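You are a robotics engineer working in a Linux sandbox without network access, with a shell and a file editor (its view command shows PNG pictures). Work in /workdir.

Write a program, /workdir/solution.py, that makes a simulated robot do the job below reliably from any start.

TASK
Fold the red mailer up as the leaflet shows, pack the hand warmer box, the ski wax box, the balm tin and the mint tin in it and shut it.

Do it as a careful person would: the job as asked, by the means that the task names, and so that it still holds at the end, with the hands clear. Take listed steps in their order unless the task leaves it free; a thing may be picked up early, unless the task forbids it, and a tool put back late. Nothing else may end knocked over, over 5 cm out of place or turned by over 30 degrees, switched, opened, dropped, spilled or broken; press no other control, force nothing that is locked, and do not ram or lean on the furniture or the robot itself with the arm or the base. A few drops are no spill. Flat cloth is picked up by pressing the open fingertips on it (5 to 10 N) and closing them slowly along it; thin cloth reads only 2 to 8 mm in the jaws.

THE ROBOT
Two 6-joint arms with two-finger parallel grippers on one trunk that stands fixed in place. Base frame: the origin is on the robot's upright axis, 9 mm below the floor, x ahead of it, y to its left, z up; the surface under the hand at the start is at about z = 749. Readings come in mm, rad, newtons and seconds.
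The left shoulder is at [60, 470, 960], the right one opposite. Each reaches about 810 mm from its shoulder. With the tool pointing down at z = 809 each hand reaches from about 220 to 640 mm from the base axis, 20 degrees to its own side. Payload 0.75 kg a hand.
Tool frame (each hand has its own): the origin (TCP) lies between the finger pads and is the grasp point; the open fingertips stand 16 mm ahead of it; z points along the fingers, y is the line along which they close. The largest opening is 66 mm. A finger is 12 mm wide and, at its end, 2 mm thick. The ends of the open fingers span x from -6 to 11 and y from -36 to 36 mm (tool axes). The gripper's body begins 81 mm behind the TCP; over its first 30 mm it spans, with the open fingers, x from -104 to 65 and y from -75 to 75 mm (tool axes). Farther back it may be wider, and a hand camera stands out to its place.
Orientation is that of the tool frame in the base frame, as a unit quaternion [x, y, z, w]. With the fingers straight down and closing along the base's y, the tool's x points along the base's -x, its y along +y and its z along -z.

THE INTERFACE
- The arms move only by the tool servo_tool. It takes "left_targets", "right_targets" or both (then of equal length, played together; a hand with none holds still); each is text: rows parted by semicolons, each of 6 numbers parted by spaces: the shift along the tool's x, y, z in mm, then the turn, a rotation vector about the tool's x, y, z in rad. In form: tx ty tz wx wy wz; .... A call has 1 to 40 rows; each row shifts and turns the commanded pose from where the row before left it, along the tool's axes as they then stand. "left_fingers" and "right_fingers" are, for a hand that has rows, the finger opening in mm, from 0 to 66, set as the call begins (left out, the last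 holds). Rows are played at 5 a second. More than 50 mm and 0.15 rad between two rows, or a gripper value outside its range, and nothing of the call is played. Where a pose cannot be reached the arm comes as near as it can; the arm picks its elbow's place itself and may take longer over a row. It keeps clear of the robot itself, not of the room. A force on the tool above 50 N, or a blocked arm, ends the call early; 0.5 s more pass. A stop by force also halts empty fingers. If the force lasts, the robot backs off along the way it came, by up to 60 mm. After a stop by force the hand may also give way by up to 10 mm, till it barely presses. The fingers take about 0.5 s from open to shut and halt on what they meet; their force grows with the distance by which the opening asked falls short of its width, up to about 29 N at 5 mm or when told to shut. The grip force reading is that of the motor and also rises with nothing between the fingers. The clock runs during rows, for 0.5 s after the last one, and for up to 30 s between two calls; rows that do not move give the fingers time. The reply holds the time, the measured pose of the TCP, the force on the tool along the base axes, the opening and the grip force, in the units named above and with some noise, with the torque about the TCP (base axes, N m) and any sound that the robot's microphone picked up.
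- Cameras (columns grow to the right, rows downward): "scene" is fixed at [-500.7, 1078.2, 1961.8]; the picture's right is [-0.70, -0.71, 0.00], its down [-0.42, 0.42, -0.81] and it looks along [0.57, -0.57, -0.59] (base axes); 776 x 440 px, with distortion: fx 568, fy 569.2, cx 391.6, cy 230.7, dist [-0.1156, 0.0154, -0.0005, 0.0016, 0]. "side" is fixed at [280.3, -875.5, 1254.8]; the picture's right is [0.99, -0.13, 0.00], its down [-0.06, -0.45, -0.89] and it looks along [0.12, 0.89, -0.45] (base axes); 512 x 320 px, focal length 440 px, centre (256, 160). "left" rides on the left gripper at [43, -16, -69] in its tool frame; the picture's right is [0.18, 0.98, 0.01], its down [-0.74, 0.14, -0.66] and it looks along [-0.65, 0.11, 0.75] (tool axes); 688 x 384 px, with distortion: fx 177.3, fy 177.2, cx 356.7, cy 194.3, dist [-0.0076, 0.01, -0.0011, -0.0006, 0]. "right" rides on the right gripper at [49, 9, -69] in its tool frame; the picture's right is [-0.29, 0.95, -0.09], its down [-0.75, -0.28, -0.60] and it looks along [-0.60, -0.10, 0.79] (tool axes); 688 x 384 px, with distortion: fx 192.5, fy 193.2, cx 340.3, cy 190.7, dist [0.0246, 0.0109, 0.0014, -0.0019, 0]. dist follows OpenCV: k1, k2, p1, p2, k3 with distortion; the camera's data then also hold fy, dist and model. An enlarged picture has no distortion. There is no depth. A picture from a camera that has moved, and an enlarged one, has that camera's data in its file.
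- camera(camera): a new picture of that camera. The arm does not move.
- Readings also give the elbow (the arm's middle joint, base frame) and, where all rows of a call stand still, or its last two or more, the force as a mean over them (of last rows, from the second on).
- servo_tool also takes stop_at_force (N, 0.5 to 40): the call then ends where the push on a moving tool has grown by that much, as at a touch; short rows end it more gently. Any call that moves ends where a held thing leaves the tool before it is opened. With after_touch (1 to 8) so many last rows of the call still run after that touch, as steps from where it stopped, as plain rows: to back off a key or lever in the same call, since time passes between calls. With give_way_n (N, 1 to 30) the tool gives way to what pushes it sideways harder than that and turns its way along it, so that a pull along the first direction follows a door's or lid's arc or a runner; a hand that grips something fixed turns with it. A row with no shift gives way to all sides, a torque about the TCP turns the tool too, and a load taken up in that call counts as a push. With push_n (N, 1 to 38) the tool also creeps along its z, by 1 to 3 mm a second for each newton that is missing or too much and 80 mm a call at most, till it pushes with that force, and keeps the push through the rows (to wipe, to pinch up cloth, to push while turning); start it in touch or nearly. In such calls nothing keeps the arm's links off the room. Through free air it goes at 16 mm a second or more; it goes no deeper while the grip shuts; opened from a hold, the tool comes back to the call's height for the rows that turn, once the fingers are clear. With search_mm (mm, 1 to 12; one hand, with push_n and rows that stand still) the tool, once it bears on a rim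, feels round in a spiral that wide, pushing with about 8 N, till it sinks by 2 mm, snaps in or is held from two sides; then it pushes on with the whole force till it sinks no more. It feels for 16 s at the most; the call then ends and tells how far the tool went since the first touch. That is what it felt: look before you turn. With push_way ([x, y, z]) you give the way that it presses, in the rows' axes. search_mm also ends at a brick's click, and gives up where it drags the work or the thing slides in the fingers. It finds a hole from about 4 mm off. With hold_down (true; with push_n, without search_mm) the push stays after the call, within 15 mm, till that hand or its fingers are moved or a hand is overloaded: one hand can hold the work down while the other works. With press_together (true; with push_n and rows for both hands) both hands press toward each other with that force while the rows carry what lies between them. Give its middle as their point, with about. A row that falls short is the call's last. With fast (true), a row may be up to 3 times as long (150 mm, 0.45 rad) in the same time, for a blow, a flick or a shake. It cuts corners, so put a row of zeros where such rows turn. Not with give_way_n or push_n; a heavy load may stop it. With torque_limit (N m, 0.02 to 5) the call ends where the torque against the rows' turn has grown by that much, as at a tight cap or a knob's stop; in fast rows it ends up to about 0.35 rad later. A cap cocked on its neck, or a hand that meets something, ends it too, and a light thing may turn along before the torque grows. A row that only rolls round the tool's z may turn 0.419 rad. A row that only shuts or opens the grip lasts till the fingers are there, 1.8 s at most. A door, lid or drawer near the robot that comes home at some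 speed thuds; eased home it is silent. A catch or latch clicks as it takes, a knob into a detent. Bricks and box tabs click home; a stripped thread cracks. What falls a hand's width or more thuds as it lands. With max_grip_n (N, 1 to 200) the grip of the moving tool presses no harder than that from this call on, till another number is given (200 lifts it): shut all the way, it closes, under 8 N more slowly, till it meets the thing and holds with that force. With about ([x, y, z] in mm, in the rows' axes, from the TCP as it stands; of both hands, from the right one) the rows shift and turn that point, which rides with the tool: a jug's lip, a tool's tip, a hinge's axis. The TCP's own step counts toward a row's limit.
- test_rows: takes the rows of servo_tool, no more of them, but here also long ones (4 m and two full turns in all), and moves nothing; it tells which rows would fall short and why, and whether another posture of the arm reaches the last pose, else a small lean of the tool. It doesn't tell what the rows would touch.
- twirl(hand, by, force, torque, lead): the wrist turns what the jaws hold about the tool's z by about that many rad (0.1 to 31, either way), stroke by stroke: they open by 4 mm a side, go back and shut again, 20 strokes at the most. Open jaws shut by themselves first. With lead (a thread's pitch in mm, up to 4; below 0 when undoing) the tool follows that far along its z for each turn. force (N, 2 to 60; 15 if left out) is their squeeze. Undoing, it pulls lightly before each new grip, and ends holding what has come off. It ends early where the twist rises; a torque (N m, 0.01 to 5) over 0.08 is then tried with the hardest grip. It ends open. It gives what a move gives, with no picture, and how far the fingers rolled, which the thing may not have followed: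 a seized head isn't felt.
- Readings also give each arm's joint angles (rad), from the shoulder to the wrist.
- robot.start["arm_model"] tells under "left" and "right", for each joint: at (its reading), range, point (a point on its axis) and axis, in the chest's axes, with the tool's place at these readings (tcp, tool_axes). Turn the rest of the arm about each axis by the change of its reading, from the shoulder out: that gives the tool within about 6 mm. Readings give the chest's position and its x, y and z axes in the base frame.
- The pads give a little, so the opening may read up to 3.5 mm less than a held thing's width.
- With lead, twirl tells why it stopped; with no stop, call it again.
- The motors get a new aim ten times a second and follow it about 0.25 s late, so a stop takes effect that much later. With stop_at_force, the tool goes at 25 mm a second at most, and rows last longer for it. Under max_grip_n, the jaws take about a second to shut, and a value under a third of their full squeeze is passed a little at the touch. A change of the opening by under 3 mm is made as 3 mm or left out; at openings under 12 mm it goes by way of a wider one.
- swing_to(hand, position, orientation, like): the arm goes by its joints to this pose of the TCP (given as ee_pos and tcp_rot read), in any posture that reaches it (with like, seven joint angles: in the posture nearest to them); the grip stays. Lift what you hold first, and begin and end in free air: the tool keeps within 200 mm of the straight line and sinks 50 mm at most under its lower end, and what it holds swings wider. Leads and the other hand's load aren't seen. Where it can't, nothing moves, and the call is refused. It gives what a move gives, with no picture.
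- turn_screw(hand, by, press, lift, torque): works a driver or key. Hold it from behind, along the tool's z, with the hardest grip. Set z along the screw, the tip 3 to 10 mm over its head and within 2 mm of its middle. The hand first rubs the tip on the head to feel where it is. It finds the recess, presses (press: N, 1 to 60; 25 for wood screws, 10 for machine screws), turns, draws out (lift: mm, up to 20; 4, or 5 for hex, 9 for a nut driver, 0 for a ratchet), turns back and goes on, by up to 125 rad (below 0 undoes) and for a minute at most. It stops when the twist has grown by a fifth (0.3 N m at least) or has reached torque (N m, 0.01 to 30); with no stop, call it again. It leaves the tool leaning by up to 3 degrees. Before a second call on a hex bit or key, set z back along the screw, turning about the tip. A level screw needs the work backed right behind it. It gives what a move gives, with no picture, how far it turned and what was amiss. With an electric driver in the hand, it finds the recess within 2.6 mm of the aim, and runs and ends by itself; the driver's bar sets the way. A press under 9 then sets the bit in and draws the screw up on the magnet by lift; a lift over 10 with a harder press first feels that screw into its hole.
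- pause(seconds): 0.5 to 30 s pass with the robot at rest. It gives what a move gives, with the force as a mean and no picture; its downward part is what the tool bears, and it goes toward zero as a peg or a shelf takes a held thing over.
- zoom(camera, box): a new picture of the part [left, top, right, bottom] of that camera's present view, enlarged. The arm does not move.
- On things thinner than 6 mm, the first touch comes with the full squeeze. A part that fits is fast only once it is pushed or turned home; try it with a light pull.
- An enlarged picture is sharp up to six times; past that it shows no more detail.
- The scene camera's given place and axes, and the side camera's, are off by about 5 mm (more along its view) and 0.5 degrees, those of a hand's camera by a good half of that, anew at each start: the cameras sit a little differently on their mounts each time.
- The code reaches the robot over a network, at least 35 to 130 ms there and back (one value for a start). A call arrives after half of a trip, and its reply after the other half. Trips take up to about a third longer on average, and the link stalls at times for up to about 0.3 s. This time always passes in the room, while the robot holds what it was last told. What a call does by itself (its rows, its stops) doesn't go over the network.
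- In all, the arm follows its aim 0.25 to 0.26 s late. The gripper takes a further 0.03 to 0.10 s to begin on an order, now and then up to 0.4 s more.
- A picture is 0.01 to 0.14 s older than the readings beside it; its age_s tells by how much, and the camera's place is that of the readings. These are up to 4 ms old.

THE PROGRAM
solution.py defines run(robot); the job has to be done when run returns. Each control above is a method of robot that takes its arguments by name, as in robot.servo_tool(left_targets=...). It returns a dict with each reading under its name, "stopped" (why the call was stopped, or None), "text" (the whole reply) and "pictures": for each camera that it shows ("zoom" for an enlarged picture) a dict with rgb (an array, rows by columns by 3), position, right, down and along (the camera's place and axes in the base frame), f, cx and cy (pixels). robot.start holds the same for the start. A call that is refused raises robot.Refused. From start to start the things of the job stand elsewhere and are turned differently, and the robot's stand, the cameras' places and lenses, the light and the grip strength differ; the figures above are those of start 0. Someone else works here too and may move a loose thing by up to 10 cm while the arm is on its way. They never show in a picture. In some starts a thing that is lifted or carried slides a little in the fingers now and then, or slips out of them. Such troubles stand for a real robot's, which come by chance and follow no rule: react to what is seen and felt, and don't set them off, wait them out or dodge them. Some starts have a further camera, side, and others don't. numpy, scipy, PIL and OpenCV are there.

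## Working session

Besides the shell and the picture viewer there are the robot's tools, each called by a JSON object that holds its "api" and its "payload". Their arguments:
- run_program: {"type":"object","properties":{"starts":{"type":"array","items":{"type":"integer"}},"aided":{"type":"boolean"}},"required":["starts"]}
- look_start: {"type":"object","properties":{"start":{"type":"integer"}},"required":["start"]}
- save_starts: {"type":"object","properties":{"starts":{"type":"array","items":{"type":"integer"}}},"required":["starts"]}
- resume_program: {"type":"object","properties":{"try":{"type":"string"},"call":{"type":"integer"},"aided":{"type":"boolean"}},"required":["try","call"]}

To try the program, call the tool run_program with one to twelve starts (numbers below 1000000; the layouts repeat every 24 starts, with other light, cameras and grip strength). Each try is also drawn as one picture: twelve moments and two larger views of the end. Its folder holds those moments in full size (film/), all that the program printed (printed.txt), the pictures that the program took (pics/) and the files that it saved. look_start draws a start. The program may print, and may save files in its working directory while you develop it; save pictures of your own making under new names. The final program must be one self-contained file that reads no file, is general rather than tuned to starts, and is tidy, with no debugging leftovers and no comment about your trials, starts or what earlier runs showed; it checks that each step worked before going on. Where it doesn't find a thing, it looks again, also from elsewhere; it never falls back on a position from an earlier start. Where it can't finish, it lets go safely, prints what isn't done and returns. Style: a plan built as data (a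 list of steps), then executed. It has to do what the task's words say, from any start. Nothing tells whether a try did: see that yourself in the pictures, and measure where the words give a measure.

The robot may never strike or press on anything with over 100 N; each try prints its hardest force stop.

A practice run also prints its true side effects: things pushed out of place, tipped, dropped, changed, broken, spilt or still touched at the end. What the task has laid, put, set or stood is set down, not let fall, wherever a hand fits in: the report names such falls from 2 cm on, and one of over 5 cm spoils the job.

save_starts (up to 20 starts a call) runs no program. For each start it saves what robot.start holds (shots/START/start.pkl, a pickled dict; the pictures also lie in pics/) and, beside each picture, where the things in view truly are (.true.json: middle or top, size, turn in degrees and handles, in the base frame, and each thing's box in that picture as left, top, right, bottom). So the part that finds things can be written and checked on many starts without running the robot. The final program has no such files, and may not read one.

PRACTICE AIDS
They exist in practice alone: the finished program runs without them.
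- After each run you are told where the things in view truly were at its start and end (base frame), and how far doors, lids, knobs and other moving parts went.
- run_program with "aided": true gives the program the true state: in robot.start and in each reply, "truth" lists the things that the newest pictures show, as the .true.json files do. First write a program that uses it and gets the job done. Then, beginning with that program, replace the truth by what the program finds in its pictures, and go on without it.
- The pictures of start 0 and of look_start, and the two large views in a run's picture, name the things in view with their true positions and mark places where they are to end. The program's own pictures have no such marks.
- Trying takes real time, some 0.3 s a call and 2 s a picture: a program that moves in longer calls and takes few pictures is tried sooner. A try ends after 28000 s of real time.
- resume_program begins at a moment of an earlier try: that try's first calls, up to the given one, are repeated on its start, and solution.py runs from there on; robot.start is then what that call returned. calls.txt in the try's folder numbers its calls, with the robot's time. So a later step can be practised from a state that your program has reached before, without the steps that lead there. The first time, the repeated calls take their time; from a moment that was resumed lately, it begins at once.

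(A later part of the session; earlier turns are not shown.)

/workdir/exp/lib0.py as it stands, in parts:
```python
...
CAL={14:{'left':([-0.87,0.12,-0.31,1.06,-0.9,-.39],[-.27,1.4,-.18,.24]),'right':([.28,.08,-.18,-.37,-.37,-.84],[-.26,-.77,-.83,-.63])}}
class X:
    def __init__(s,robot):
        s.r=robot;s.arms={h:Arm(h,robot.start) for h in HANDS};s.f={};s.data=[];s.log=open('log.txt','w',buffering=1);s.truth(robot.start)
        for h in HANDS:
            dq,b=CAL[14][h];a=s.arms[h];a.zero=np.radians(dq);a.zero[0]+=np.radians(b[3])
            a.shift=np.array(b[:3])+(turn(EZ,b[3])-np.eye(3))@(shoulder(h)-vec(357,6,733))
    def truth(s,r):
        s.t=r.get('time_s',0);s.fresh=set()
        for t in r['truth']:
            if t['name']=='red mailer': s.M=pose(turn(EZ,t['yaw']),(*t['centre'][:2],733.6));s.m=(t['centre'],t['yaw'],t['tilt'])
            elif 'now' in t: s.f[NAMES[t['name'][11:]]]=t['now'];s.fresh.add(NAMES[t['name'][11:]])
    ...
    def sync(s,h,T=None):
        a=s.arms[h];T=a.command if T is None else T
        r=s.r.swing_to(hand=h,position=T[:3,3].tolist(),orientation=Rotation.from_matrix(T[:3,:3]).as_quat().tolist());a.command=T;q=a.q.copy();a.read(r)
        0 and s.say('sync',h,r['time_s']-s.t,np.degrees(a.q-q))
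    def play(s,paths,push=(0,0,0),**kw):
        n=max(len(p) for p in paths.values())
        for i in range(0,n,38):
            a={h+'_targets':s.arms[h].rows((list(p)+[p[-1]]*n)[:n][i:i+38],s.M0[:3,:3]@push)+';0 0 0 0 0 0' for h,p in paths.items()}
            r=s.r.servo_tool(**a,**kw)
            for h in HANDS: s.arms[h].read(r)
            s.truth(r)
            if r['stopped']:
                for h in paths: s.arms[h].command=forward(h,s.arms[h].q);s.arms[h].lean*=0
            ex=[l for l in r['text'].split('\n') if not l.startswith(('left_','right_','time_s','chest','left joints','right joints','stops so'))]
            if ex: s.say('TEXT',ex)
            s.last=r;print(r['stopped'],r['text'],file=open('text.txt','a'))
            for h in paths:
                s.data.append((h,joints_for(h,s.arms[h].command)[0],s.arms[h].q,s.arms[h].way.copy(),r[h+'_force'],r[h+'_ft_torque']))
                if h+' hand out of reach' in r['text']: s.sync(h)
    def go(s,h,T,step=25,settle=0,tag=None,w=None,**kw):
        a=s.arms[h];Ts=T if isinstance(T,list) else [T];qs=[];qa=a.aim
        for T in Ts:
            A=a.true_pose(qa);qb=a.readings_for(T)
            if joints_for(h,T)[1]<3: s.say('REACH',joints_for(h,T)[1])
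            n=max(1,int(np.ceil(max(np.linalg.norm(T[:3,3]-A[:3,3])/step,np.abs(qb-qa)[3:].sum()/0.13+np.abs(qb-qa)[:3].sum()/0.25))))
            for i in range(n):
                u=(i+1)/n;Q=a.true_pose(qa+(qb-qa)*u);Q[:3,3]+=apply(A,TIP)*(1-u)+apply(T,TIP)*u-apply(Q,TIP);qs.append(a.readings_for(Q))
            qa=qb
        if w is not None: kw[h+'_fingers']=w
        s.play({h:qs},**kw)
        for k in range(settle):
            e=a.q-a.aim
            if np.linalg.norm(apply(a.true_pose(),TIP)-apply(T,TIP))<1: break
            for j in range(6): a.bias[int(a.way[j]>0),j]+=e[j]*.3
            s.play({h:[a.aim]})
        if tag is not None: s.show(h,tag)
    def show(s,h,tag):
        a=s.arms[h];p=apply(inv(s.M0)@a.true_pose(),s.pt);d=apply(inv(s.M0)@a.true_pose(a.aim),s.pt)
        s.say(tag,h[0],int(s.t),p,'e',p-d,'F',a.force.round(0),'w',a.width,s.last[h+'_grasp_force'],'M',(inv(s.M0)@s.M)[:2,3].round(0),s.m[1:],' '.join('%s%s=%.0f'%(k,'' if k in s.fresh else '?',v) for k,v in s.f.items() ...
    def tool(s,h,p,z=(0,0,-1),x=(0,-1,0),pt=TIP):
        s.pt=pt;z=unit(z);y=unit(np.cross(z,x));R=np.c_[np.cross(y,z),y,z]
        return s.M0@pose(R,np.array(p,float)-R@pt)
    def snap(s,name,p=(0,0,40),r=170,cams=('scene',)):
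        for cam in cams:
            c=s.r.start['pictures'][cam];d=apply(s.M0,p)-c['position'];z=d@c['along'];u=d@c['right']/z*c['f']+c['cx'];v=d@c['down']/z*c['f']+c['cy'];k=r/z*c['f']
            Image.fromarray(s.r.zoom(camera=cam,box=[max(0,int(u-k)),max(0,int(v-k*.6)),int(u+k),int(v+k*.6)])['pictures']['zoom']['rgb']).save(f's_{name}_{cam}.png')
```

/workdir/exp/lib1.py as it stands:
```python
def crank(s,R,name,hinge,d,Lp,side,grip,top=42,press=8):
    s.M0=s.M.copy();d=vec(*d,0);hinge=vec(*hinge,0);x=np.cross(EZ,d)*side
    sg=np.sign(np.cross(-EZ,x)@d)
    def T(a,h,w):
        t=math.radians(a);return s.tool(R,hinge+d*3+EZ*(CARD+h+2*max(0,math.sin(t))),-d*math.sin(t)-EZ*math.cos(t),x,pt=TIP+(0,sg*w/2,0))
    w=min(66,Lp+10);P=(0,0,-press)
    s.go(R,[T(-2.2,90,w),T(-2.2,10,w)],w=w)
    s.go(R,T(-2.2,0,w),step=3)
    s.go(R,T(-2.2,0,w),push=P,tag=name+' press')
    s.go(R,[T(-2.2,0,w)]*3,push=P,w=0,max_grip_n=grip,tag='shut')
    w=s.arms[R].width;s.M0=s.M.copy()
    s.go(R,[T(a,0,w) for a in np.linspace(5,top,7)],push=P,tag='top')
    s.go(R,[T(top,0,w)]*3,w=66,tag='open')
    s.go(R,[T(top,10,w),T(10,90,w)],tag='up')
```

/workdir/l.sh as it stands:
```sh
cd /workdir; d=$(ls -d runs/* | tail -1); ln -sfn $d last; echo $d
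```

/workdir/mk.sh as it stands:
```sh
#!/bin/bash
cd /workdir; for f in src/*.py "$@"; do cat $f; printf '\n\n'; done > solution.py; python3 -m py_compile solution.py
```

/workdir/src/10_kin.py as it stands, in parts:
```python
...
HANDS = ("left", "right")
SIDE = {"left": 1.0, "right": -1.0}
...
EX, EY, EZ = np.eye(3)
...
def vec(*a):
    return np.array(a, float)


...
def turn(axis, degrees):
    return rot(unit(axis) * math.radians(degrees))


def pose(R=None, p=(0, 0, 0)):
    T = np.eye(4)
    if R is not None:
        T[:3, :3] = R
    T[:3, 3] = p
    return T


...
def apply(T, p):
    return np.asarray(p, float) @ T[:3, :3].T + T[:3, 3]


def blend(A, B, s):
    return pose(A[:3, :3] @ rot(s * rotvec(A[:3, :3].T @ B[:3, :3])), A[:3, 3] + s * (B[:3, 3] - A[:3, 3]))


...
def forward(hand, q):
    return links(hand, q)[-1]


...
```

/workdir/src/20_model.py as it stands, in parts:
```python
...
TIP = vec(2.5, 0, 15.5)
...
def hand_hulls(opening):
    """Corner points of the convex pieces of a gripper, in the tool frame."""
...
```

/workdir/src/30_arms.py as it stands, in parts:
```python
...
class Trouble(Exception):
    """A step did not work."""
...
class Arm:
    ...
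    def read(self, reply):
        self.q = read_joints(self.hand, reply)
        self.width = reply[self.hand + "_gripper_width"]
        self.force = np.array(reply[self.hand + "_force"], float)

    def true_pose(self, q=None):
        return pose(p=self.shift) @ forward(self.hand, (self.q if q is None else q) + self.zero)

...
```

{"api": "resume_program", "payload": {"try": "017_start14", "call": 44, "aided": true}}

```text
start 14: the program crashed; ended at 159 s after 14 calls; force stops 0; side effects: post box is still touched; post box front is still touched; picture: runs/018_start14/film.png
truly, at the start (base frame, mm): red mailer middle [357.0, 6.0, 735.0], turned -93.0 degrees; hand warmer box middle [453.0, -316.0, 741.0], turned -24.0 degrees; red mailer inside top [361.0, 6.0, 736.0], turned -93.0 degrees; ski wax box middle [340.0, -300.0, 742.0], turned 87.0 degrees; balm tin middle [326.0, 293.0, 742.0], turned -116.0 degrees; mint tin middle [445.0, 304.0, 742.0], turned -64.0 degrees; red mailer left wall top middle [364.0, 161.0, 735.0], turned to -0.0 degrees (shut 90.0, open 0.0); red mailer left outer wall middle [363.0, 128.0, 735.0], turned to -0.0 degrees (shut 90.0, open 0.0); red mailer left inner wall middle [366.0, 192.0, 735.0], turned to -0.0 degrees (shut 90.0, open 0.0); red mailer left back ear middle [441.0, 115.0, 735.0], turned to 0.0 degrees (shut 90.0, open 0.0); red mailer left front ear middle [283.0, 122.0, 735.0], turned to -0.0 degrees (shut 90.0, open 0.0); red mailer left lid wing middle [521.0, 102.0, 735.0], turned to 0.0 degrees (shut 90.0, open 0.0); red mailer back wall middle [438.0, 2.0, 735.0], turned to -0.0 degrees (shut 90.0, open 0.0); red mailer front wall middle [277.0, 10.0, 735.0], turned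 to 0.0 degrees (shut 90.0, open 0.0); red mailer lid middle [516.0, -1.0, 735.0], turned to -0.0 degrees (shut 90.0, open 0.0); red mailer right front ear middle [273.0, -103.0, 735.0], turned to -0.0 degrees (shut 90.0, open 0.0)
truly, at the end (base frame, mm): red mailer middle [405.0, 10.0, 735.0], turned -90.0 degrees; hand warmer box middle [453.0, -316.0, 741.0], turned -24.0 degrees; red mailer inside top [409.0, 10.0, 736.0], turned -90.0 degrees; ski wax box middle [340.0, -300.0, 742.0], turned 87.0 degrees; balm tin middle [326.0, 293.0, 742.0], turned -116.0 degrees; mint tin middle [445.0, 304.0, 742.0], turned -64.0 degrees; red mailer right front ear middle [326.0, -103.0, 740.0], turned to 0.0 degrees (shut 90.0, open 0.0); red mailer left outer wall middle [405.0, 132.0, 735.0], turned to 0.0 degrees (shut 90.0, open 0.0); red mailer left back ear middle [484.0, 122.0, 735.0], turned to 0.0 degrees (shut 90.0, open 0.0); red mailer front wall middle [325.0, 10.0, 741.0], turned to 11.8 degrees (shut 90.0, open 0.0); red mailer back wall middle [486.0, 10.0, 735.0], turned to 0.0 degrees (shut 90.0, open 0.0); red mailer left wall top middle [405.0, 165.0, 735.0], turned to -0.0 degrees (shut 90.0, open 0.0); red mailer left front ear middle [326.0, 122.0, 740.0], turned to 0.0 degrees (shut 90.0, open 0.0); red mailer left inner wall middle [405.0, 196.0, 735.0], turned to -0.0 degrees (shut 90.0, open 0.0); red mailer right outer wall middle [405.0, -113.0, 735.0], turned to 0.1 degrees (shut 90.0, open 0.0); red mailer left lid wing middle [564.0, 113.0, 735.0], turned to 0.1 degrees (shut 90.0, open 0.0)
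truly, parts that move: red mailer left wall top turns from 90 (shut) to 0 (open) degrees: -0 at the start, -0 to -0 on the way, -0 at the end; red mailer left outer wall turns from 90 (shut) to 0 (open) degrees: -0 at the start, -0 to 0.1 on the way, 0 at the end; red mailer left inner wall turns from 90 (shut) to 0 (open) degrees: -0 at the start, -0 to -0 on the way, -0 at the end; red mailer left back ear turns from 90 (shut) to 0 (open) degrees: 0 at the start, 0 to 0 on the way, 0 at the end; red mailer left front ear turns from 90 (shut) to 0 (open) degrees: -0 at the start, -0 to -0 on the way, 0 at the end; red mailer left lid wing turns from 90 (shut) to 0 (open) degrees: 0 at the start, 0 to 0.1 on the way, 0.1 at the end; red mailer back wall turns from 90 (shut) to 0 (open) degrees: -0 at the start, -0 to -0 on the way, 0 at the end; red mailer front wall turns from 90 (shut) to 0 (open) degrees: 0 at the start, 0 to 45.2 on the way, 11.8 at the end
Traceback (most recent call last):
  File "solution.py", line 358, in run
    test('front',(65,-51.5),(0,1),57.2,-1,(60,90,110,130,150))
    ~~~~^^^^^^^^^^^^^^^^^^^^^^^^^^^^^^^^^^^^^^^^^^^^^^^^^^^^^^
  File "solution.py", line 356, in test
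    if a in (90,130): s.truth(robot.pause(seconds=30));s.show(R,'30s');s.snap(name+str(a),hinge,r=150,cams=('side',))
                                                                       ~~~~~~^^^^^^^^^^^^^^^^^^^^^^^^^^^^^^^^^^^^^^^^
  File "solution.py", line 319, in snap
    c=s.r.start['pictures'][cam];d=apply(s.M0,p)-c['position'];z=d@c['along'];u=d@c['right']/z*c['f']+c['cx'];v=d@c['down']/z*c['f']+c['cy'];k=r/z*c['f']
      ~~~~~~~~~~~~~~~~~~~~~^^^^^
KeyError: 'side'
```

```bash
cd /workdir && ./l.sh && cut -c1-220 last/log.txt
```

```text
runs/018_start14
hold l 110 [-59.4  25.4   5.9] e [ 0.6  0.4 -0.1] F [ 4. -0. 21.] w 49.7 0.3 M [1. 1.] (-93.0, 0) front=18
under r 118 [  65.4 -102.4    9.5] e [ 0.4 -6.1 -1.4] F [-8. -8.  5.] w 0.0 20.8 M [-2.  7.] (-91.0, 0) front=8
fold60 r 121 [ 65.1 -73.5  40.6] e [ 0.1  0.8 -0.4] F [-1. -1. -3.] w 0.0 20.7 M [-4. 10.] (-90.0, 0) front=19
rel r 123 [ 64.9 -94.5  15.4] e [-0.1 -0.  -1.6] F [3. 1. 3.] w 0.0 21.1 M [-4. 10.] (-90.0, 0) front=11
fold90 r 126 [ 66.4 -51.5  45.6] e [ 1.4  0.  -1.5] F [-5. -7.  2.] w 0.0 20.5 M [-4. 10.] (-90.0, 0) front=14
rel r 128 [ 64.7 -94.2  17.7] e [-0.3  0.3  0.7] F [2. 1. 4.] w 0.0 20.8 M [-4. 10.] (-90.0, 0) front=12
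30s r 159 [ 64.7 -94.2  17.7] e [-0.3  0.3  0.7] F [2. 1. 4.] w 0.0 20.8 M [-4. 10.] (-90.0, 0) front=12
```

```bash
cd /workdir && python3 - <<'E'
import pickle
st=pickle.load(open('shots/14/start.pkl','rb'))
c={k:{n:(list(map(float,v[n])) if n in('position','right','down','along') else float(v[n])) for n in ('position','right','down','along','f','cx','cy')} for k,v in st['pictures'].items() if k in('side','scene')}
s=open('exp/lib0.py').read()
s=s.replace("class X:","CAMS=%r\nclass X:"%c).replace("c=s.r.start['pictures'][cam]","c=CAMS[cam]")
open('exp/lib0.py','w').write(s)
E
cat > exp/e7.py <<'E'
def run(robot):
    s=X(robot);s.M0=s.M.copy();L,R=HANDS
    s.go(R,pose(p=(0,0,80))@s.arms[R].true_pose());s.go(L,pose(p=(0,0,80))@s.arms[L].true_pose())
    s.sync(L);s.sync(R)
    zl=(.4,0,-1)
    s.go(L,s.tool(L,(-160,0,60),zl,x=(-1,0,0)),w=66)
    crank(s,R,'front',(65,-51.5),(0,1),57.2,-1,9,42,12)
    s.M0=s.M.copy()
    s.go(L,s.tool(L,(-130,0,30),zl,x=(-1,0,0)))
    s.go(L,s.tool(L,(-130,0,5),zl,x=(-1,0,0)),step=8)
    s.go(L,s.tool(L,(-130,0,5),zl,x=(-1,0,0)),push=(0,0,-8),tag='hold')
    s.go(L,s.tool(L,(-130,20,5),zl,x=(-1,0,0)),push=(0,0,-8),step=5)
    s.go(L,s.tool(L,(-130,20,5),zl,x=(-1,0,0)),push=(0,0,-18),tag='hold')
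    s.M0=s.M.copy();d=vec(0,1,0);hinge=vec(65,-51.5,1.4);x=np.cross(EZ,d)*-1;sg=np.sign(np.cross(-EZ,x)@d)
    def P(b,r=45,t=None):
        t=math.radians(np.clip(b-115,-35,30) if t is None else t);b=math.radians(b)
        return s.tool(R,hinge-d*r*math.cos(b)+EZ*r*math.sin(b),-d*math.sin(t)-EZ*math.cos(t),x,pt=TIP-(0,sg*33,0))
    s.go(R,[P(50,100),P(8,65)],w=66)
    s.go(R,P(10,52),step=4,tag='under')
    for a in (60,75,90,105,120,135,150):
        s.go(R,[P(b) for b in np.linspace(20,a,8)],step=8,tag='fold%d'%a)
        s.go(R,[P(b) for b in np.linspace(a,20,8)],step=8,tag='rel')
        if a in (90,135): s.truth(robot.pause(seconds=30));s.show(R,'30s');s.snap(str(a),hinge,r=150,cams=('side',))
E
./mk.sh exp/lib0.py exp/lib1.py exp/e7.py; tail -3 last/calls.txt
```

```text
56 126.1 s servo_tool
57 128.7 s servo_tool
58 159.3 s pause
```

{"api": "resume_program", "payload": {"try": "018_start14", "call": 57, "aided": true}}

```text
start 14: the program ran to its end; ended at 315 s after 41 calls; force stops 0; side effects: post box left side is still touched; picture: runs/019_start14/film.png
truly, at the start (base frame, mm): red mailer middle [357.0, 6.0, 735.0], turned -93.0 degrees; hand warmer box middle [453.0, -316.0, 741.0], turned -24.0 degrees; red mailer inside top [361.0, 6.0, 736.0], turned -93.0 degrees; ski wax box middle [340.0, -300.0, 742.0], turned 87.0 degrees; balm tin middle [326.0, 293.0, 742.0], turned -116.0 degrees; mint tin middle [445.0, 304.0, 742.0], turned -64.0 degrees; red mailer left wall top middle [364.0, 161.0, 735.0], turned to -0.0 degrees (shut 90.0, open 0.0); red mailer left outer wall middle [363.0, 128.0, 735.0], turned to -0.0 degrees (shut 90.0, open 0.0); red mailer left inner wall middle [366.0, 192.0, 735.0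], turned to -0.0 degrees (shut 90.0, open 0.0); red mailer left back ear middle [441.0, 115.0, 735.0], turned to 0.0 degrees (shut 90.0, open 0.0); red mailer left front ear middle [283.0, 122.0, 735.0], turned to -0.0 degrees (shut 90.0, open 0.0); red mailer left lid wing middle [521.0, 102.0, 735.0], turned to 0.0 degrees (shut 90.0, open 0.0); red mailer back wall middle [438.0, 2.0, 735.0], turned to -0.0 degrees (shut 90.0, open 0.0); red mailer front wall middle [277.0, 10.0, 735.0], turned to 0.0 degrees (shut 90.0, open 0.0); red mailer lid middle [516.0, -1.0, 735.0], turned to -0.0 degrees (shut 90.0, open 0.0); red mailer right front ear middle [273.0, -103.0, 735.0], turned to -0.0 degrees (shut 90.0, open 0.0)
truly, at the end (base frame, mm): red mailer middle [455.0, 16.0, 735.0], turned -79.0 degrees; hand warmer box middle [453.0, -316.0, 741.0], turned -24.0 degrees; red mailer inside top [459.0, 17.0, 736.0], turned -79.0 degrees; ski wax box middle [340.0, -300.0, 742.0], turned 87.0 degrees; balm tin middle [326.0, 293.0, 742.0], turned -116.0 degrees; mint tin middle [445.0, 304.0, 742.0], turned -64.0 degrees; red mailer left wall top middle [424.0, 168.0, 735.0], turned to 1.0 degrees (shut 90.0, open 0.0); red mailer left outer wall middle [430.0, 137.0, 735.0], turned to -0.0 degrees (shut 90.0, open 0.0); red mailer left inner wall middle [418.0, 199.0, 735.0], turned to -0.0 degrees (shut 90.0, open 0.0); red mailer front wall middle [379.0, 1.0, 748.0], turned to 26.8 degrees (shut 90.0, open 0.0); red mailer left front ear middle [358.0, 112.0, 748.0], turned to 1.4 degrees (shut 90.0, open 0.0); red mailer left back ear middle [510.0, 142.0, 735.0], turned to 1.1 degrees (shut 90.0, open 0.0); red mailer right front ear middle [402.0, -109.0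, 747.0], turned to -0.0 degrees (shut 90.0, open 0.0); red mailer right outer wall middle [479.0, -104.0, 735.0], turned to 0.1 degrees (shut 90.0, open 0.0); red mailer back wall middle [534.0, 32.0, 735.0], turned to -0.0 degrees (shut 90.0, open 0.0); red mailer left lid wing middle [591.0, 149.0, 735.0], turned to 1.2 degrees (shut 90.0, open 0.0)
truly, parts that move: red mailer left wall top turns from 90 (shut) to 0 (open) degrees: -0 at the start, -0 to 1 on the way, 1 at the end; red mailer left outer wall turns from 90 (shut) to 0 (open) degrees: -0 at the start, -0.1 to 3.4 on the way, -0 at the end; red mailer left inner wall turns from 90 (shut) to 0 (open) degrees: -0 at the start, -0 to -0 on the way, -0 at the end; red mailer left back ear turns from 90 (shut) to 0 (open) degrees: 0 at the start, 0 to 3.2 on the way, 1.1 at the end; red mailer left front ear turns from 90 (shut) to 0 (open) degrees: -0 at the start, -0 to 1.4 on the way, 1.4 at the end; red mailer left lid wing turns from 90 (shut) to 0 (open) degrees: 0 at the start, 0 to 1.3 on the way, 1.2 at the end; red mailer back wall turns from 90 (shut) to 0 (open) degrees: -0 at the start, -0 to 0.1 on the way, -0 at the end; red mailer front wall turns from 90 (shut) to 0 (open) degrees: 0 at the start, 0 to 56.8 on the way, 26.8 at the end
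```

```bash
cd /workdir && ./l.sh && cut -c1-220 last/log.txt
```

```text
runs/019_start14
front press r 141 [ 65.2 -48.2   3.2] e [0.2 0.3 0.4] F [ 1.  3. 16.] w 65.5 0.1 M [-2.  1.] (-90.0, 0) front=14 inner+=11
shut r 143 [ 64.6 -46.6   4.3] e [-0.4  1.9  1.5] F [ 1.  3. 20.] w 56.1 6.0 M [-2. -1.] (-90.0, 0) front=14 inner+=11
top r 148 [ 66.7 -49.7   3.2] e [ 1.7 -1.2 -0.9] F [-6. -3. 13.] w 52.2 5.9 M [-1.  1.] (-90.0, 0) front=57 inner+=11
open r 150 [ 66.2 -52.3   8. ] e [ 1.2 -3.8  3.9] F [-10.  -9.   4.] w 65.8 0.1 M [-1.  3.] (-90.0, 0) front=26 inner+=11
up r 153 [ 66.8 -53.5  94.1] e [ 1.8 -5.   0.9] F [ 7.  8. -1.] w 66.0 0.1 M [2. 2.] (-90.0, 0) front=26 inner+=11
hold l 157 [-128.9    0.7    5.3] e [1.1 0.7 0.3] F [-5.  2. 13.] w 65.5 0.2 M [1. 1.] (-90.0, 0) front=26 inner+?=11
hold l 160 [-128.7   17.4    4.7] e [ 1.3 -2.6 -0.3] F [-6.  0. 23.] w 65.3 0.0 M [ 0. 16.] (-91.0, 0) front=26 inner+?=11
under r 168 [  68.1 -105.2    8.5] e [ 3.1 -2.5 -2. ] F [-2. -6.  3.] w 66.0 0.1 M [0. 0.] (-91.0, 0) front=26 inner+=11
fold60 r 170 [ 66.2 -81.   36.9] e [ 1.2 -7.  -3.5] F [-4. -1. -5.] w 66.0 0.1 M [-0.  3.] (-90.0, 3) outer-=3 back ear-=3 front=42 inner+=11
rel r 173 [ 66.8 -94.5  15.6] e [ 1.8 -0.7 -1.2] F [0. 3. 3.] w 66.0 0.1 M [-0.  3.] (-90.0, 0) back ear-=1 front=26 inner+=11
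fold75 r 175 [ 68.3 -69.1  41.1] e [ 3.3 -5.9 -3.7] F [-6. -8.  1.] w 66.0 0.1 M [-0. 10.] (-88.0, 3) outer-=3 back ear-=3 front=49 inner+=11
rel r 178 [ 66.6 -96.1  16.6] e [ 1.6 -2.3 -0.2] F [1. 2. 1.] w 66.0 0.0 M [-0. 10.] (-88.0, 0) back ear-=1 front=26 top-=1 front ear-=1 inner+?=11
fold90 r 181 [ 67.3 -54.5  46. ] e [ 2.3 -3.  -0.4] F [-4. -7.  2.] w 66.0 0.0 M [-0. 10.] (-88.0, 0) back ear-=1 front=26 top-=1 front ear-=1 inner+=11
rel r 184 [ 67.6 -95.4  15.8] e [ 2.6 -1.6 -0.9] F [1. 2. 2.] w 66.0 0.1 M [-0. 10.] (-88.0, 0) back ear-=1 front=23 top-=1 front ear-=1 inner+?=11
30s r 215 [ 67.6 -95.4  15.8] e [ 2.6 -1.6 -0.9] F [1. 2. 2.] w 66.0 0.1 M [-0. 10.] (-88.0, 0) back ear-=1 front=23 top-=1 front ear-=1 inner+?=11
fold105 r 221 [ 67.  -42.9  45.4] e [ 2.  -3.   0.5] F [-6. -9.  1.] w 66.0 0.1 M [-0. 10.] (-88.0, 0) back ear-=1 front=23 top-=1 front ear-=1 inner+?=11
rel r 227 [ 66.5 -95.2  16.7] e [ 1.5 -1.5 -0.1] F [1. 2. 3.] w 66.0 0.0 M [-0. 10.] (-88.0, 0) back ear-=1 front=19 top-=1 front ear-=1 inner+?=11
fold120 r 235 [ 68.4 -34.9  39.7] e [ 3.4 -5.9 -0.7] F [-13. -13.   4.] w 66.0 0.1 M [-5. 39.] (-78.0, 0) back ear-=1 front=54 top-=1 front ear-=1 inner+=11
rel r 242 [ 65.7 -95.   16.2] e [ 0.7 -1.2 -0.6] F [1. 2. 2.] w 66.0 0.0 M [-5. 39.] (-78.0, 0) back ear-=1 front=27 top-=1 front ear-=1 wing-=1 inner+?=11
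REACH -3.794053178479203
fold135 r 252 [ 71.7 -26.4  34.4] e [ 2.5 -2.4  1.2] F [-12. -11.   1.] w 66.0 0.1 M [-5. 39.] (-78.0, 0) back ear-=1 front=27 top-=1 front ear-=1 wing-?=1 inner+=11
REACH -3.794053178479203
rel r 262 [ 67.8 -95.5  17. ] e [ 2.8 -1.7  0.3] F [1. 1. 2.] w 66.0 0.0 M [-5. 39.] (-78.0, 0) back ear-=1 front=27 top-=1 front ear-=1 wing-=1 inner+?=11
30s r 293 [ 67.8 -95.5  17. ] e [ 2.8 -1.7  0.3] F [1. 1. 2.] w 66.0 0.0 M [-5. 39.] (-78.0, 0) back ear-=1 front=27 top-=1 front ear-=1 wing-=1 inner+?=11
REACH -32.8025645198245
fold150 r 303 [ 87.2 -39.2  34.5] e [-1.2 -0.4  8.9] F [1. 2. 4.] w 66.0 0.1 M [-3. 36.] (-79.0, 0) back ear-=1 front=27 top-=1 front ear-=1 wing-?=1 inner+=11
REACH -32.8025645198245
rel r 315 [ 68.  -95.4  16.5] e [ 3.  -1.6 -0.3] F [1. 3. 2.] w 66.0 0.0 M [-3. 37.] (-79.0, 0) back ear-=1 front=27 top-=1 front ear-=1 wing-=1 inner+?=11
```

```bash
cd /workdir
cat >> exp/lib1.py <<'E'
def drag(s,h,p,to,yaw=None):
    s.M0=s.M.copy();kw=dict(z=(-.2*np.sign(p[0]),0.15,-1),x=(1,0.7*SIDE[h],0))
    kw['x']=(kw['z'][0],kw['z'][1],0) if h=='left' else (-kw['z'][0],-kw['z'][1],0)
    s.go(h,[s.tool(h,(*p,80),**kw),s.tool(h,(*p,15),**kw)],w=66)
    s.go(h,s.tool(h,(*p,4.5),**kw),step=5);s.go(h,s.tool(h,(*p,4.5),**kw),push=(0,0,-5))
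    A=s.M.copy();B=pose(turn(EZ,yaw),(*to,A[2,3]));P=[]
    for u in np.linspace(0,1,7)[1:]: s.M0=blend(A,B,u);P.append(s.tool(h,(*p,4.5),**kw))
    s.go(h,P,push=(0,0,-5),step=8,tag='drag')
    s.go(h,s.tool(h,(*p,80),**kw),tag='up');s.M0=s.M.copy()
E
cat > exp/e7.py <<'E'
def run(robot):
    s=X(robot);s.M0=s.M.copy();L,R=HANDS
    s.sync(L);s.sync(R)
    s.go(L,s.tool(L,(-260,0,160),(.4,0,-1),x=(-1,0,0)),w=66)
    d=vec(0,1,0);hinge=vec(45,-51.5,1.4);x=np.cross(EZ,d)*-1
    def P(b,r,t=None,dy=0):
        t=math.radians(b-90 if t is None else t);b=math.radians(b)
        return s.tool(R,hinge-d*r*math.cos(b)+EZ*r*math.sin(b)+EY*dy,-d*math.sin(t)-EZ*math.cos(t),x)
    for a in (75,90,105,120,135,142):
        s.M0=s.M.copy();b=s.f['front'];t=max(b-90,-40);r=40 if b<35 else 25
        A=P(b,r,t)
        s.go(R,[A@pose(p=(0,0,-45)),A],w=30,step=12,tag='at')
        b=max(b,50)
        s.go(R,[P(b,r)]*3,w=0,max_grip_n=200,tag='shut')
        dy=370-s.M[0,3] if a>100 else 0
        s.go(R,[P(c,r,dy=dy*u) for c,u in zip(np.linspace(b,a,8),np.linspace(0,1,8))],tag='fold%d'%a)
        if a==120: s.truth(robot.pause(seconds=10));s.snap(str(a),hinge,r=150,cams=('side',))
        s.go(R,[P(c,r,dy=dy) for c in np.linspace(a,max(50,a-30),4)],tag='back')
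        A=P(max(50,a-30),r,dy=dy)
        s.go(R,[A]*2,w=40)
        s.go(R,A@pose(p=(0,0,-45)),tag='rel')
        if a in (90,135): s.truth(robot.pause(seconds=30));s.show(R,'30s')
E
./mk.sh exp/lib0.py exp/lib1.py exp/e7.py; grep -n '153\.' last/calls.txt
```

```text
69:69 153.8 s servo_tool
```

{"api": "resume_program", "payload": {"try": "019_start14", "call": 69, "aided": true}}

```text
start 14: the program ran to its end; ended at 355 s after 47 calls; force stops 0; side effects: none; picture: runs/020_start14/film.png
truly, at the start (base frame, mm): red mailer middle [357.0, 6.0, 735.0], turned -93.0 degrees; hand warmer box middle [453.0, -316.0, 741.0], turned -24.0 degrees; red mailer inside top [361.0, 6.0, 736.0], turned -93.0 degrees; ski wax box middle [340.0, -300.0, 742.0], turned 87.0 degrees; balm tin middle [326.0, 293.0, 742.0], turned -116.0 degrees; mint tin middle [445.0, 304.0, 742.0], turned -64.0 degrees; red mailer left wall top middle [364.0, 161.0, 735.0], turned to -0.0 degrees (shut 90.0, open 0.0); red mailer left outer wall middle [363.0, 128.0, 735.0], turned to -0.0 degrees (shut 90.0, open 0.0); red mailer left inner wall middle [366.0, 192.0, 735.0], turned to -0.0 degrees (shut 90.0, open 0.0); red mailer left back ear middle [441.0, 115.0, 735.0], turned to 0.0 degrees (shut 90.0, open 0.0); red mailer left front ear middle [283.0, 122.0, 735.0], turned to -0.0 degrees (shut 90.0, open 0.0); red mailer left lid wing middle [521.0, 102.0, 735.0], turned to 0.0 degrees (shut 90.0, open 0.0); red mailer back wall middle [438.0, 2.0, 735.0], turned to -0.0 degrees (shut 90.0, open 0.0); red mailer front wall middle [277.0, 10.0, 735.0], turned to 0.0 degrees (shut 90.0, open 0.0); red mailer lid middle [516.0, -1.0, 735.0],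 turned to -0.0 degrees (shut 90.0, open 0.0); red mailer right front ear middle [273.0, -103.0, 735.0], turned to -0.0 degrees (shut 90.0, open 0.0)
truly, at the end (base frame, mm): red mailer middle [402.0, 14.0, 735.0], turned -90.0 degrees; hand warmer box middle [453.0, -316.0, 741.0], turned -24.0 degrees; red mailer inside top [406.0, 14.0, 736.0], turned -90.0 degrees; ski wax box middle [340.0, -300.0, 742.0], turned 87.0 degrees; balm tin middle [326.0, 293.0, 742.0], turned -116.0 degrees; mint tin middle [445.0, 304.0, 742.0], turned -64.0 degrees; red mailer front wall middle [324.0, 14.0, 747.0], turned to 25.5 degrees (shut 90.0, open 0.0); red mailer right front ear middle [325.0, -98.0, 747.0], turned to 0.0 degrees (shut 90.0, open 0.0); red mailer right outer wall middle [402.0, -108.0, 735.0], turned to 0.1 degrees (shut 90.0, open 0.0); red mailer left inner wall middle [401.0, 201.0, 735.0], turned to -0.0 degrees (shut 90.0, open 0.0); red mailer right wall top middle [402.0, -141.0, 735.0], turned to 0.0 degrees (shut 90.0, open 0.0); red mailer left wall top middle [401.0, 169.0, 735.0], turned to 0.0 degrees (shut 90.0, open 0.0); red mailer left front ear middle [325.0, 127.0, 747.0], turned to 0.0 degrees (shut 90.0, open 0.0); red mailer back wall middle [482.0, 14.0, 735.0], turned to -0.0 degrees (shut 90.0, open 0.0); red mailer right inner wall middle [402.0, -172.0, 740.0], turned to 10.8 degrees (shut 90.0, open 0.0); red mailer right back ear middle [481.0, -98.0, 735.0], turned to 0.0 degrees (shut 90.0, open 0.0)
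truly, parts that move: red mailer left wall top turns from 90 (shut) to 0 (open) degrees: -0 at the start, -0 to -0 on the way, 0 at the end; red mailer left outer wall turns from 90 (shut) to 0 (open) degrees: -0 at the start, -0 to 0.1 on the way, 0.1 at the end; red mailer left inner wall turns from 90 (shut) to 0 (open) degrees: -0 at the start, -0 to -0 on the way, -0 at the end; red mailer left back ear turns from 90 (shut) to 0 (open) degrees: 0 at the start, 0 to 0 on the way, 0 at the end; red mailer left front ear turns from 90 (shut) to 0 (open) degrees: -0 at the start, -0 to -0 on the way, 0 at the end; red mailer left lid wing turns from 90 (shut) to 0 (open) degrees: 0 at the start, 0 to 0.1 on the way, 0.1 at the end; red mailer back wall turns from 90 (shut) to 0 (open) degrees: -0 at the start, -0 to -0 on the way, -0 at the end; red mailer front wall turns from 90 (shut) to 0 (open) degrees: 0 at the start, 0 to 56.8 on the way, 25.5 at the end
```

```bash
cd /workdir && ./l.sh && cut -c1-220 last/log.txt
```

```text
runs/020_start14
TEXT ["right hand out of reach, approached as far as the arm can: row 23 (row 23: the arm would meet the robot's body; short by 3.0 mm and 0.035 rad)"]
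at r 163 [  42.1 -106.5   67.9] e [ -2.9 -18.9  49.3] F [ 1.  1. -0.] w 30.8 0.1 M [0. 0.] (-90.0, 0) front=26 inner+=11
shut r 165 [ 47.5 -99.5  66.9] e [  2.5 -22.3  34.9] F [ 1.  5. -3.] w 0.0 25.6 M [0. 0.] (-90.0, 0) front=26 inner+=11
fold75 r 169 [ 43.8 -83.1  93.3] e [ -1.2 -21.3  53.3] F [-4. -8.  0.] w 0.0 26.2 M [0. 0.] (-90.0, 0) front=26 inner+=11
back r 173 [ 43.3 -97.8  85.7] e [ -1.7 -20.5  53.7] F [1. 1. 2.] w 0.0 25.6 M [0. 0.] (-90.0, 0) front=26 inner+=11
rel r 175 [  43.4 -124.9  115.9] e [ -1.6 -18.8  49.3] F [ 0. -1. -4.] w 40.0 0.1 M [0. 0.] (-90.0, 0) front=26 inner+=11
at r 177 [  40.9 -107.4   72.5] e [ -4.1 -19.8  53.9] F [-2. -4.  2.] w 29.9 0.0 M [0. 0.] (-90.0, 0) front=26 inner+=11
shut r 178 [ 49.7 -98.9  69.1] e [  4.7 -21.7  37.1] F [ 0.  5. -3.] w 0.0 25.2 M [0. 0.] (-90.0, 0) front=26 inner+=11
fold90 r 185 [ 43.9 -72.9  94.5] e [ -1.1 -21.4  53.1] F [-5. -7.  0.] w 0.0 25.8 M [0. 0.] (-90.0, 0) front=26 inner+=11
back r 189 [ 40.9 -90.5  92.5] e [ -4.1 -19.   56.4] F [ 4.  9. -2.] w 0.0 26.2 M [0. 0.] (-90.0, 0) front=26 inner+=11
rel r 192 [  45.2 -114.3  125.9] e [  0.2 -20.3  50.8] F [ 0. -1. -4.] w 40.0 0.3 M [0. 0.] (-90.0, 0) front=26 inner+=11
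30s r 222 [  45.2 -114.3  125.9] e [  0.2 -20.3  50.8] F [ 0. -1. -4.] w 40.0 0.3 M [0. 0.] (-90.0, 0) front=26 inner+=11
at r 225 [  42.7 -108.4   70.7] e [ -2.3 -20.8  52. ] F [-2. -6.  3.] w 29.9 0.1 M [0. 0.] (-90.0, 0) front=26 inner+=11
shut r 227 [ 46.4 -97.9  71.7] e [  1.4 -20.7  39.7] F [-1. -1. -2.] w 0.0 25.9 M [0. 0.] (-90.0, 0) front=26 inner+=11
fold105 r 233 [ 44.4 -93.6  92.7] e [ -0.6 -20.4  52.7] F [-7. -9. -0.] w 0.0 25.5 M [0. 0.] (-90.0, 0) front=26 inner+=11
back r 238 [  39.2 -113.9   96.5] e [ -5.8 -20.1  56.5] F [ 4.  9. -2.] w 0.0 26.1 M [0. 0.] (-90.0, 0) front=26 inner+=11
rel r 240 [  42.3 -127.3  136.5] e [ -2.7 -21.8  53. ] F [ 1.  0. -5.] w 40.0 0.0 M [0. 0.] (-90.0, 0) front=26 inner+=11
at r 244 [  41.9 -110.7   73.7] e [ -3.1 -23.1  55. ] F [-1. -6.  4.] w 29.9 0.0 M [0. 0.] (-90.0, 0) front=26 inner+=11
shut r 246 [ 46.  -99.9  74.5] e [  1.  -22.7  42.5] F [-2. -3. -2.] w 0.0 25.5 M [0. 0.] (-90.0, 0) front=26 inner+=11
fold120 r 255 [ 44.4 -84.5  88.4] e [ -0.6 -21.   52.4] F [ -9. -10.   0.] w 0.0 25.6 M [0. 0.] (-90.0, 0) front=26 inner+=11
back r 270 [  40.2 -102.4   96.1] e [ -4.8 -18.9  54.7] F [ 5. 10. -1.] w 0.0 25.8 M [0. 0.] (-90.0, 0) front=26 inner+=11
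rel r 273 [  43.9 -101.4  138.9] e [ -1.1 -17.9  52.5] F [ 0.  0. -4.] w 40.0 0.0 M [0. 0.] (-90.0, 0) front=26 inner+=11
at r 278 [  40.2 -108.1   74.9] e [ -4.8 -20.5  56.3] F [-1. -2.  3.] w 29.9 0.0 M [0. 0.] (-90.0, 0) front=26 inner+=11
shut r 280 [  47.2 -100.5   73.3] e [  2.2 -23.3  41.3] F [-1. -3. -2.] w 0.0 25.9 M [0. 0.] (-90.0, 0) front=26 inner+=11
REACH -18.360446263223594
fold135 r 291 [ 56.3 -91.1  87.6] e [ -3.  -21.4  56.5] F [-2. -1.  2.] w 0.0 26.3 M [0. 0.] (-90.0, 0) front=26 inner+=11
REACH -18.360446263223594
back r 295 [ 40.  -91.9  94.4] e [ -5.  -18.8  54.4] F [ 8. 10. -1.] w 0.0 25.9 M [0. 0.] (-90.0, 0) front=26 inner+=11
rel r 298 [ 44.9 -77.3 139.7] e [ -0.1 -15.8  56.2] F [-2. -2. -4.] w 40.0 0.1 M [0. 0.] (-90.0, 0) front=26 inner+=11
30s r 328 [ 44.9 -77.3 139.7] e [ -0.1 -15.8  56.2] F [-2. -2. -4.] w 40.0 0.1 M [0. 0.] (-90.0, 0) front=26 inner+=11
at r 335 [  41.5 -109.9   72.3] e [ -3.5 -22.3  53.7] F [-2. -6.  2.] w 29.9 0.2 M [0. 0.] (-90.0, 0) front=26 inner+=11
shut r 337 [  47.3 -100.4   71.9] e [  2.3 -23.2  39.8] F [ 1.  0. -2.] w 0.0 25.8 M [0. 0.] (-90.0, 0) front=26 inner+=11
REACH -6.308487970843885
REACH -35.10459293233566
fold142 r 348 [  66.4 -100.9   84.8] e [ -4.  -22.   54.9] F [2. 2. 2.] w 0.0 25.6 M [0. 0.] (-90.0, 0) front=26 inner+=11
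REACH -35.10459293233566
REACH -10.98548790266966
back r 352 [ 40.2 -88.5  94. ] e [ -4.8 -20.   55.5] F [ 9. 11. -1.] w 0.0 25.9 M [0. 0.] (-90.0, 0) front=26 inner+=11
rel r 355 [ 43.9 -71.1 130.5] e [ -1.1 -19.4  50.3] F [ -8. -11.  -0.] w 40.0 0.0 M [0. 0.] (-90.0, 0) front=26 inner+=11
```

```bash
cd /workdir && sed -n 69,78p last/calls.txt; grep -v '^left\|^chest\|allow\|elbow\|torque\|force' last/text.txt | head -22 | cut -c1-200
```

```text
69 153.8 s servo_tool
70 154.7 s swing_to
71 155.5 s swing_to
72 157.8 s servo_tool
73 163.0 s servo_tool
74 163.8 s swing_to
75 165.2 s servo_tool
76 169.1 s servo_tool
77 173.1 s servo_tool
78 174.3 s servo_tool
None time_s: 157.8
right_ee_pos: [320.3, -51.7, 843.2]
right_tcp_rot: [-0.701, 0.709, 0.053, -0.058]
right_gripper_width: 66.0
right_joint angles: [0.963, 0.677, 0.0, 1.29, 0.129, 1.272, -0.641]
None time_s: 163.0
right_ee_pos: [287.6, -28.8, 814.1]
right_tcp_rot: [-0.647, 0.688, -0.236, 0.228]
right_gripper_width: 30.8
right_joint angles: [1.344, 0.649, 0.0, 1.618, -0.855, 0.942, 0.379]
right hand out of reach, approached as far as the arm can: row 23 (row 23: the arm would meet the robot's body; short by 3.0 mm and 0.035 rad)
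None time_s: 165.2
right_ee_pos: [295.4, -33.9, 813.5]
right_tcp_rot: [-0.654, 0.683, -0.241, 0.219]
right_gripper_width: 0.0
right_joint angles: [1.323, 0.649, 0.0, 1.618, -0.846, 0.942, 0.335]
stops so far: 1
None time_s: 169.1
right_ee_pos: [316.5, -30.2, 842.2]
right_tcp_rot: [-0.68, 0.724, -0.082, 0.081]
right_gripper_width: 0.0
right_joint angles: [1.126, 0.613, 0.0, 1.422, -0.248, 1.028, -0.264]
```

```bash
cd /workdir && python3 - <<'E'
s=open('exp/lib0.py').read()
s=s.replace("        if w is not None: kw","""        for q in qs:
            H=apply(forward(h,q),np.vstack(hand_hulls(66)[2:]));c=np.maximum(H[:,0]-178,H[:,2]-845).min()
            if c<-8: raise Trouble('platform %s %s'%(c,tag))
        if w is not None: kw""")
s=s.replace("if h+' hand out of reach' in r['text']: s.sync(h)","if h+' hand out of reach' in r['text']: raise Trouble('reach')")
open('exp/lib0.py','w').write(s)
s=open('exp/e7.py').read()
s=s.replace("    d=vec(0,1,0)","    drag(s,R,(60,20),(420,-30),-90)\n    d=vec(0,1,0)")
s=s.replace("[A@pose(p=(0,0,-45)),A]","[pose(p=(0,0,70))@A@pose(p=(0,0,r-62)),A@pose(p=(0,0,r-62)),A]").replace("s.go(R,A@pose(p=(0,0,-45)),tag='rel')","s.go(R,[A@pose(p=(0,0,r-62)),pose(p=(0,0,20))@A@pose(p=(0,0,r-62))],tag='rel')")
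s=s.replace("dy=370-s.M[0,3] if a>100 else 0","dy=(370 if a<140 else 345)-s.M[0,3] if a>110 else 0")
open('exp/e7.py','w').write(s)
E
./mk.sh exp/lib0.py exp/lib1.py exp/e7.py
```

```text
(no output)
```

{"api": "resume_program", "payload": {"try": "019_start14", "call": 69, "aided": true}}

```text
start 14: the program ran to its end; ended at 367 s after 49 calls; force stops 0; side effects: none; picture: runs/021_start14/film.png
truly, at the start (base frame, mm): red mailer middle [357.0, 6.0, 735.0], turned -93.0 degrees; hand warmer box middle [453.0, -316.0, 741.0], turned -24.0 degrees; red mailer inside top [361.0, 6.0, 736.0], turned -93.0 degrees; ski wax box middle [340.0, -300.0, 742.0], turned 87.0 degrees; balm tin middle [326.0, 293.0, 742.0], turned -116.0 degrees; mint tin middle [445.0, 304.0, 742.0], turned -64.0 degrees; red mailer left wall top middle [364.0, 161.0, 735.0], turned to -0.0 degrees (shut 90.0, open 0.0); red mailer left outer wall middle [363.0, 128.0, 735.0], turned to -0.0 degrees (shut 90.0, open 0.0); red mailer left inner wall middle [366.0, 192.0, 735.0], turned to -0.0 degrees (shut 90.0, open 0.0); red mailer left back ear middle [441.0, 115.0, 735.0], turned to 0.0 degrees (shut 90.0, open 0.0); red mailer left front ear middle [283.0, 122.0, 735.0], turned to -0.0 degrees (shut 90.0, open 0.0); red mailer left lid wing middle [521.0, 102.0, 735.0], turned to 0.0 degrees (shut 90.0, open 0.0); red mailer back wall middle [438.0, 2.0, 735.0], turned to -0.0 degrees (shut 90.0, open 0.0); red mailer front wall middle [277.0, 10.0, 735.0], turned to 0.0 degrees (shut 90.0, open 0.0); red mailer lid middle [516.0, -1.0, 735.0], turned to -0.0 degrees (shut 90.0, open 0.0); red mailer right front ear middle [273.0, -103.0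, 735.0], turned to -0.0 degrees (shut 90.0, open 0.0)
truly, at the end (base frame, mm): red mailer middle [353.0, -23.0, 735.0], turned -85.0 degrees; hand warmer box middle [453.0, -316.0, 741.0], turned -24.0 degrees; red mailer inside top [357.0, -23.0, 736.0], turned -85.0 degrees; ski wax box middle [340.0, -300.0, 742.0], turned 87.0 degrees; balm tin middle [326.0, 293.0, 742.0], turned -116.0 degrees; mint tin middle [445.0, 304.0, 742.0], turned -64.0 degrees; red mailer front wall middle [296.0, -29.0, 763.0], turned to 78.0 degrees (shut 90.0, open 0.0); red mailer right front ear middle [306.0, -140.0, 762.0], turned to -1.4 degrees (shut 90.0, open 0.0); red mailer right outer wall middle [364.0, -145.0, 735.0], turned to -0.0 degrees (shut 90.0, open 0.0); red mailer right wall top middle [367.0, -178.0, 735.0], turned to -0.0 degrees (shut 90.0, open 0.0); red mailer back wall middle [434.0, -16.0, 735.0], turned to 0.0 degrees (shut 90.0, open 0.0); red mailer right back ear middle [442.0, -128.0, 735.0], turned to 0.5 degrees (shut 90.0, open 0.0); red mailer right inner wall middle [370.0, -208.0, 740.0], turned to 10.8 degrees (shut 90.0, open 0.0); red mailer left front ear middle [286.0, 83.0, 762.0], turned to -1.4 degrees (shut 90.0, open 0.0); red mailer left outer wall middle [342.0, 99.0, 735.0], turned to 0.0 degrees (shut 90.0, open 0.0); red mailer left inner wall middle [337.0, 162.0, 735.0], turned to -0.0 degrees (shut 90.0, open 0.0)
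truly, parts that move: red mailer left wall top turns from 90 (shut) to 0 (open) degrees: -0 at the start, -0 to -0 on the way, 0 at the end; red mailer left outer wall turns from 90 (shut) to 0 (open) degrees: -0 at the start, -0 to 0.6 on the way, 0 at the end; red mailer left inner wall turns from 90 (shut) to 0 (open) degrees: -0 at the start, -0 to -0 on the way, -0 at the end; red mailer left back ear turns from 90 (shut) to 0 (open) degrees: 0 at the start, 0 to 0.8 on the way, 0.8 at the end; red mailer left front ear turns from 90 (shut) to 0 (open) degrees: -0 at the start, -1.4 to -0 on the way, -1.4 at the end; red mailer left lid wing turns from 90 (shut) to 0 (open) degrees: 0 at the start, 0 to 0 on the way, 0 at the end; red mailer back wall turns from 90 (shut) to 0 (open) degrees: -0 at the start, -0.1 to 1.5 on the way, 0 at the end; red mailer front wall turns from 90 (shut) to 0 (open) degrees: 0 at the start, 0 to 136.2 on the way, 78 at the end
```

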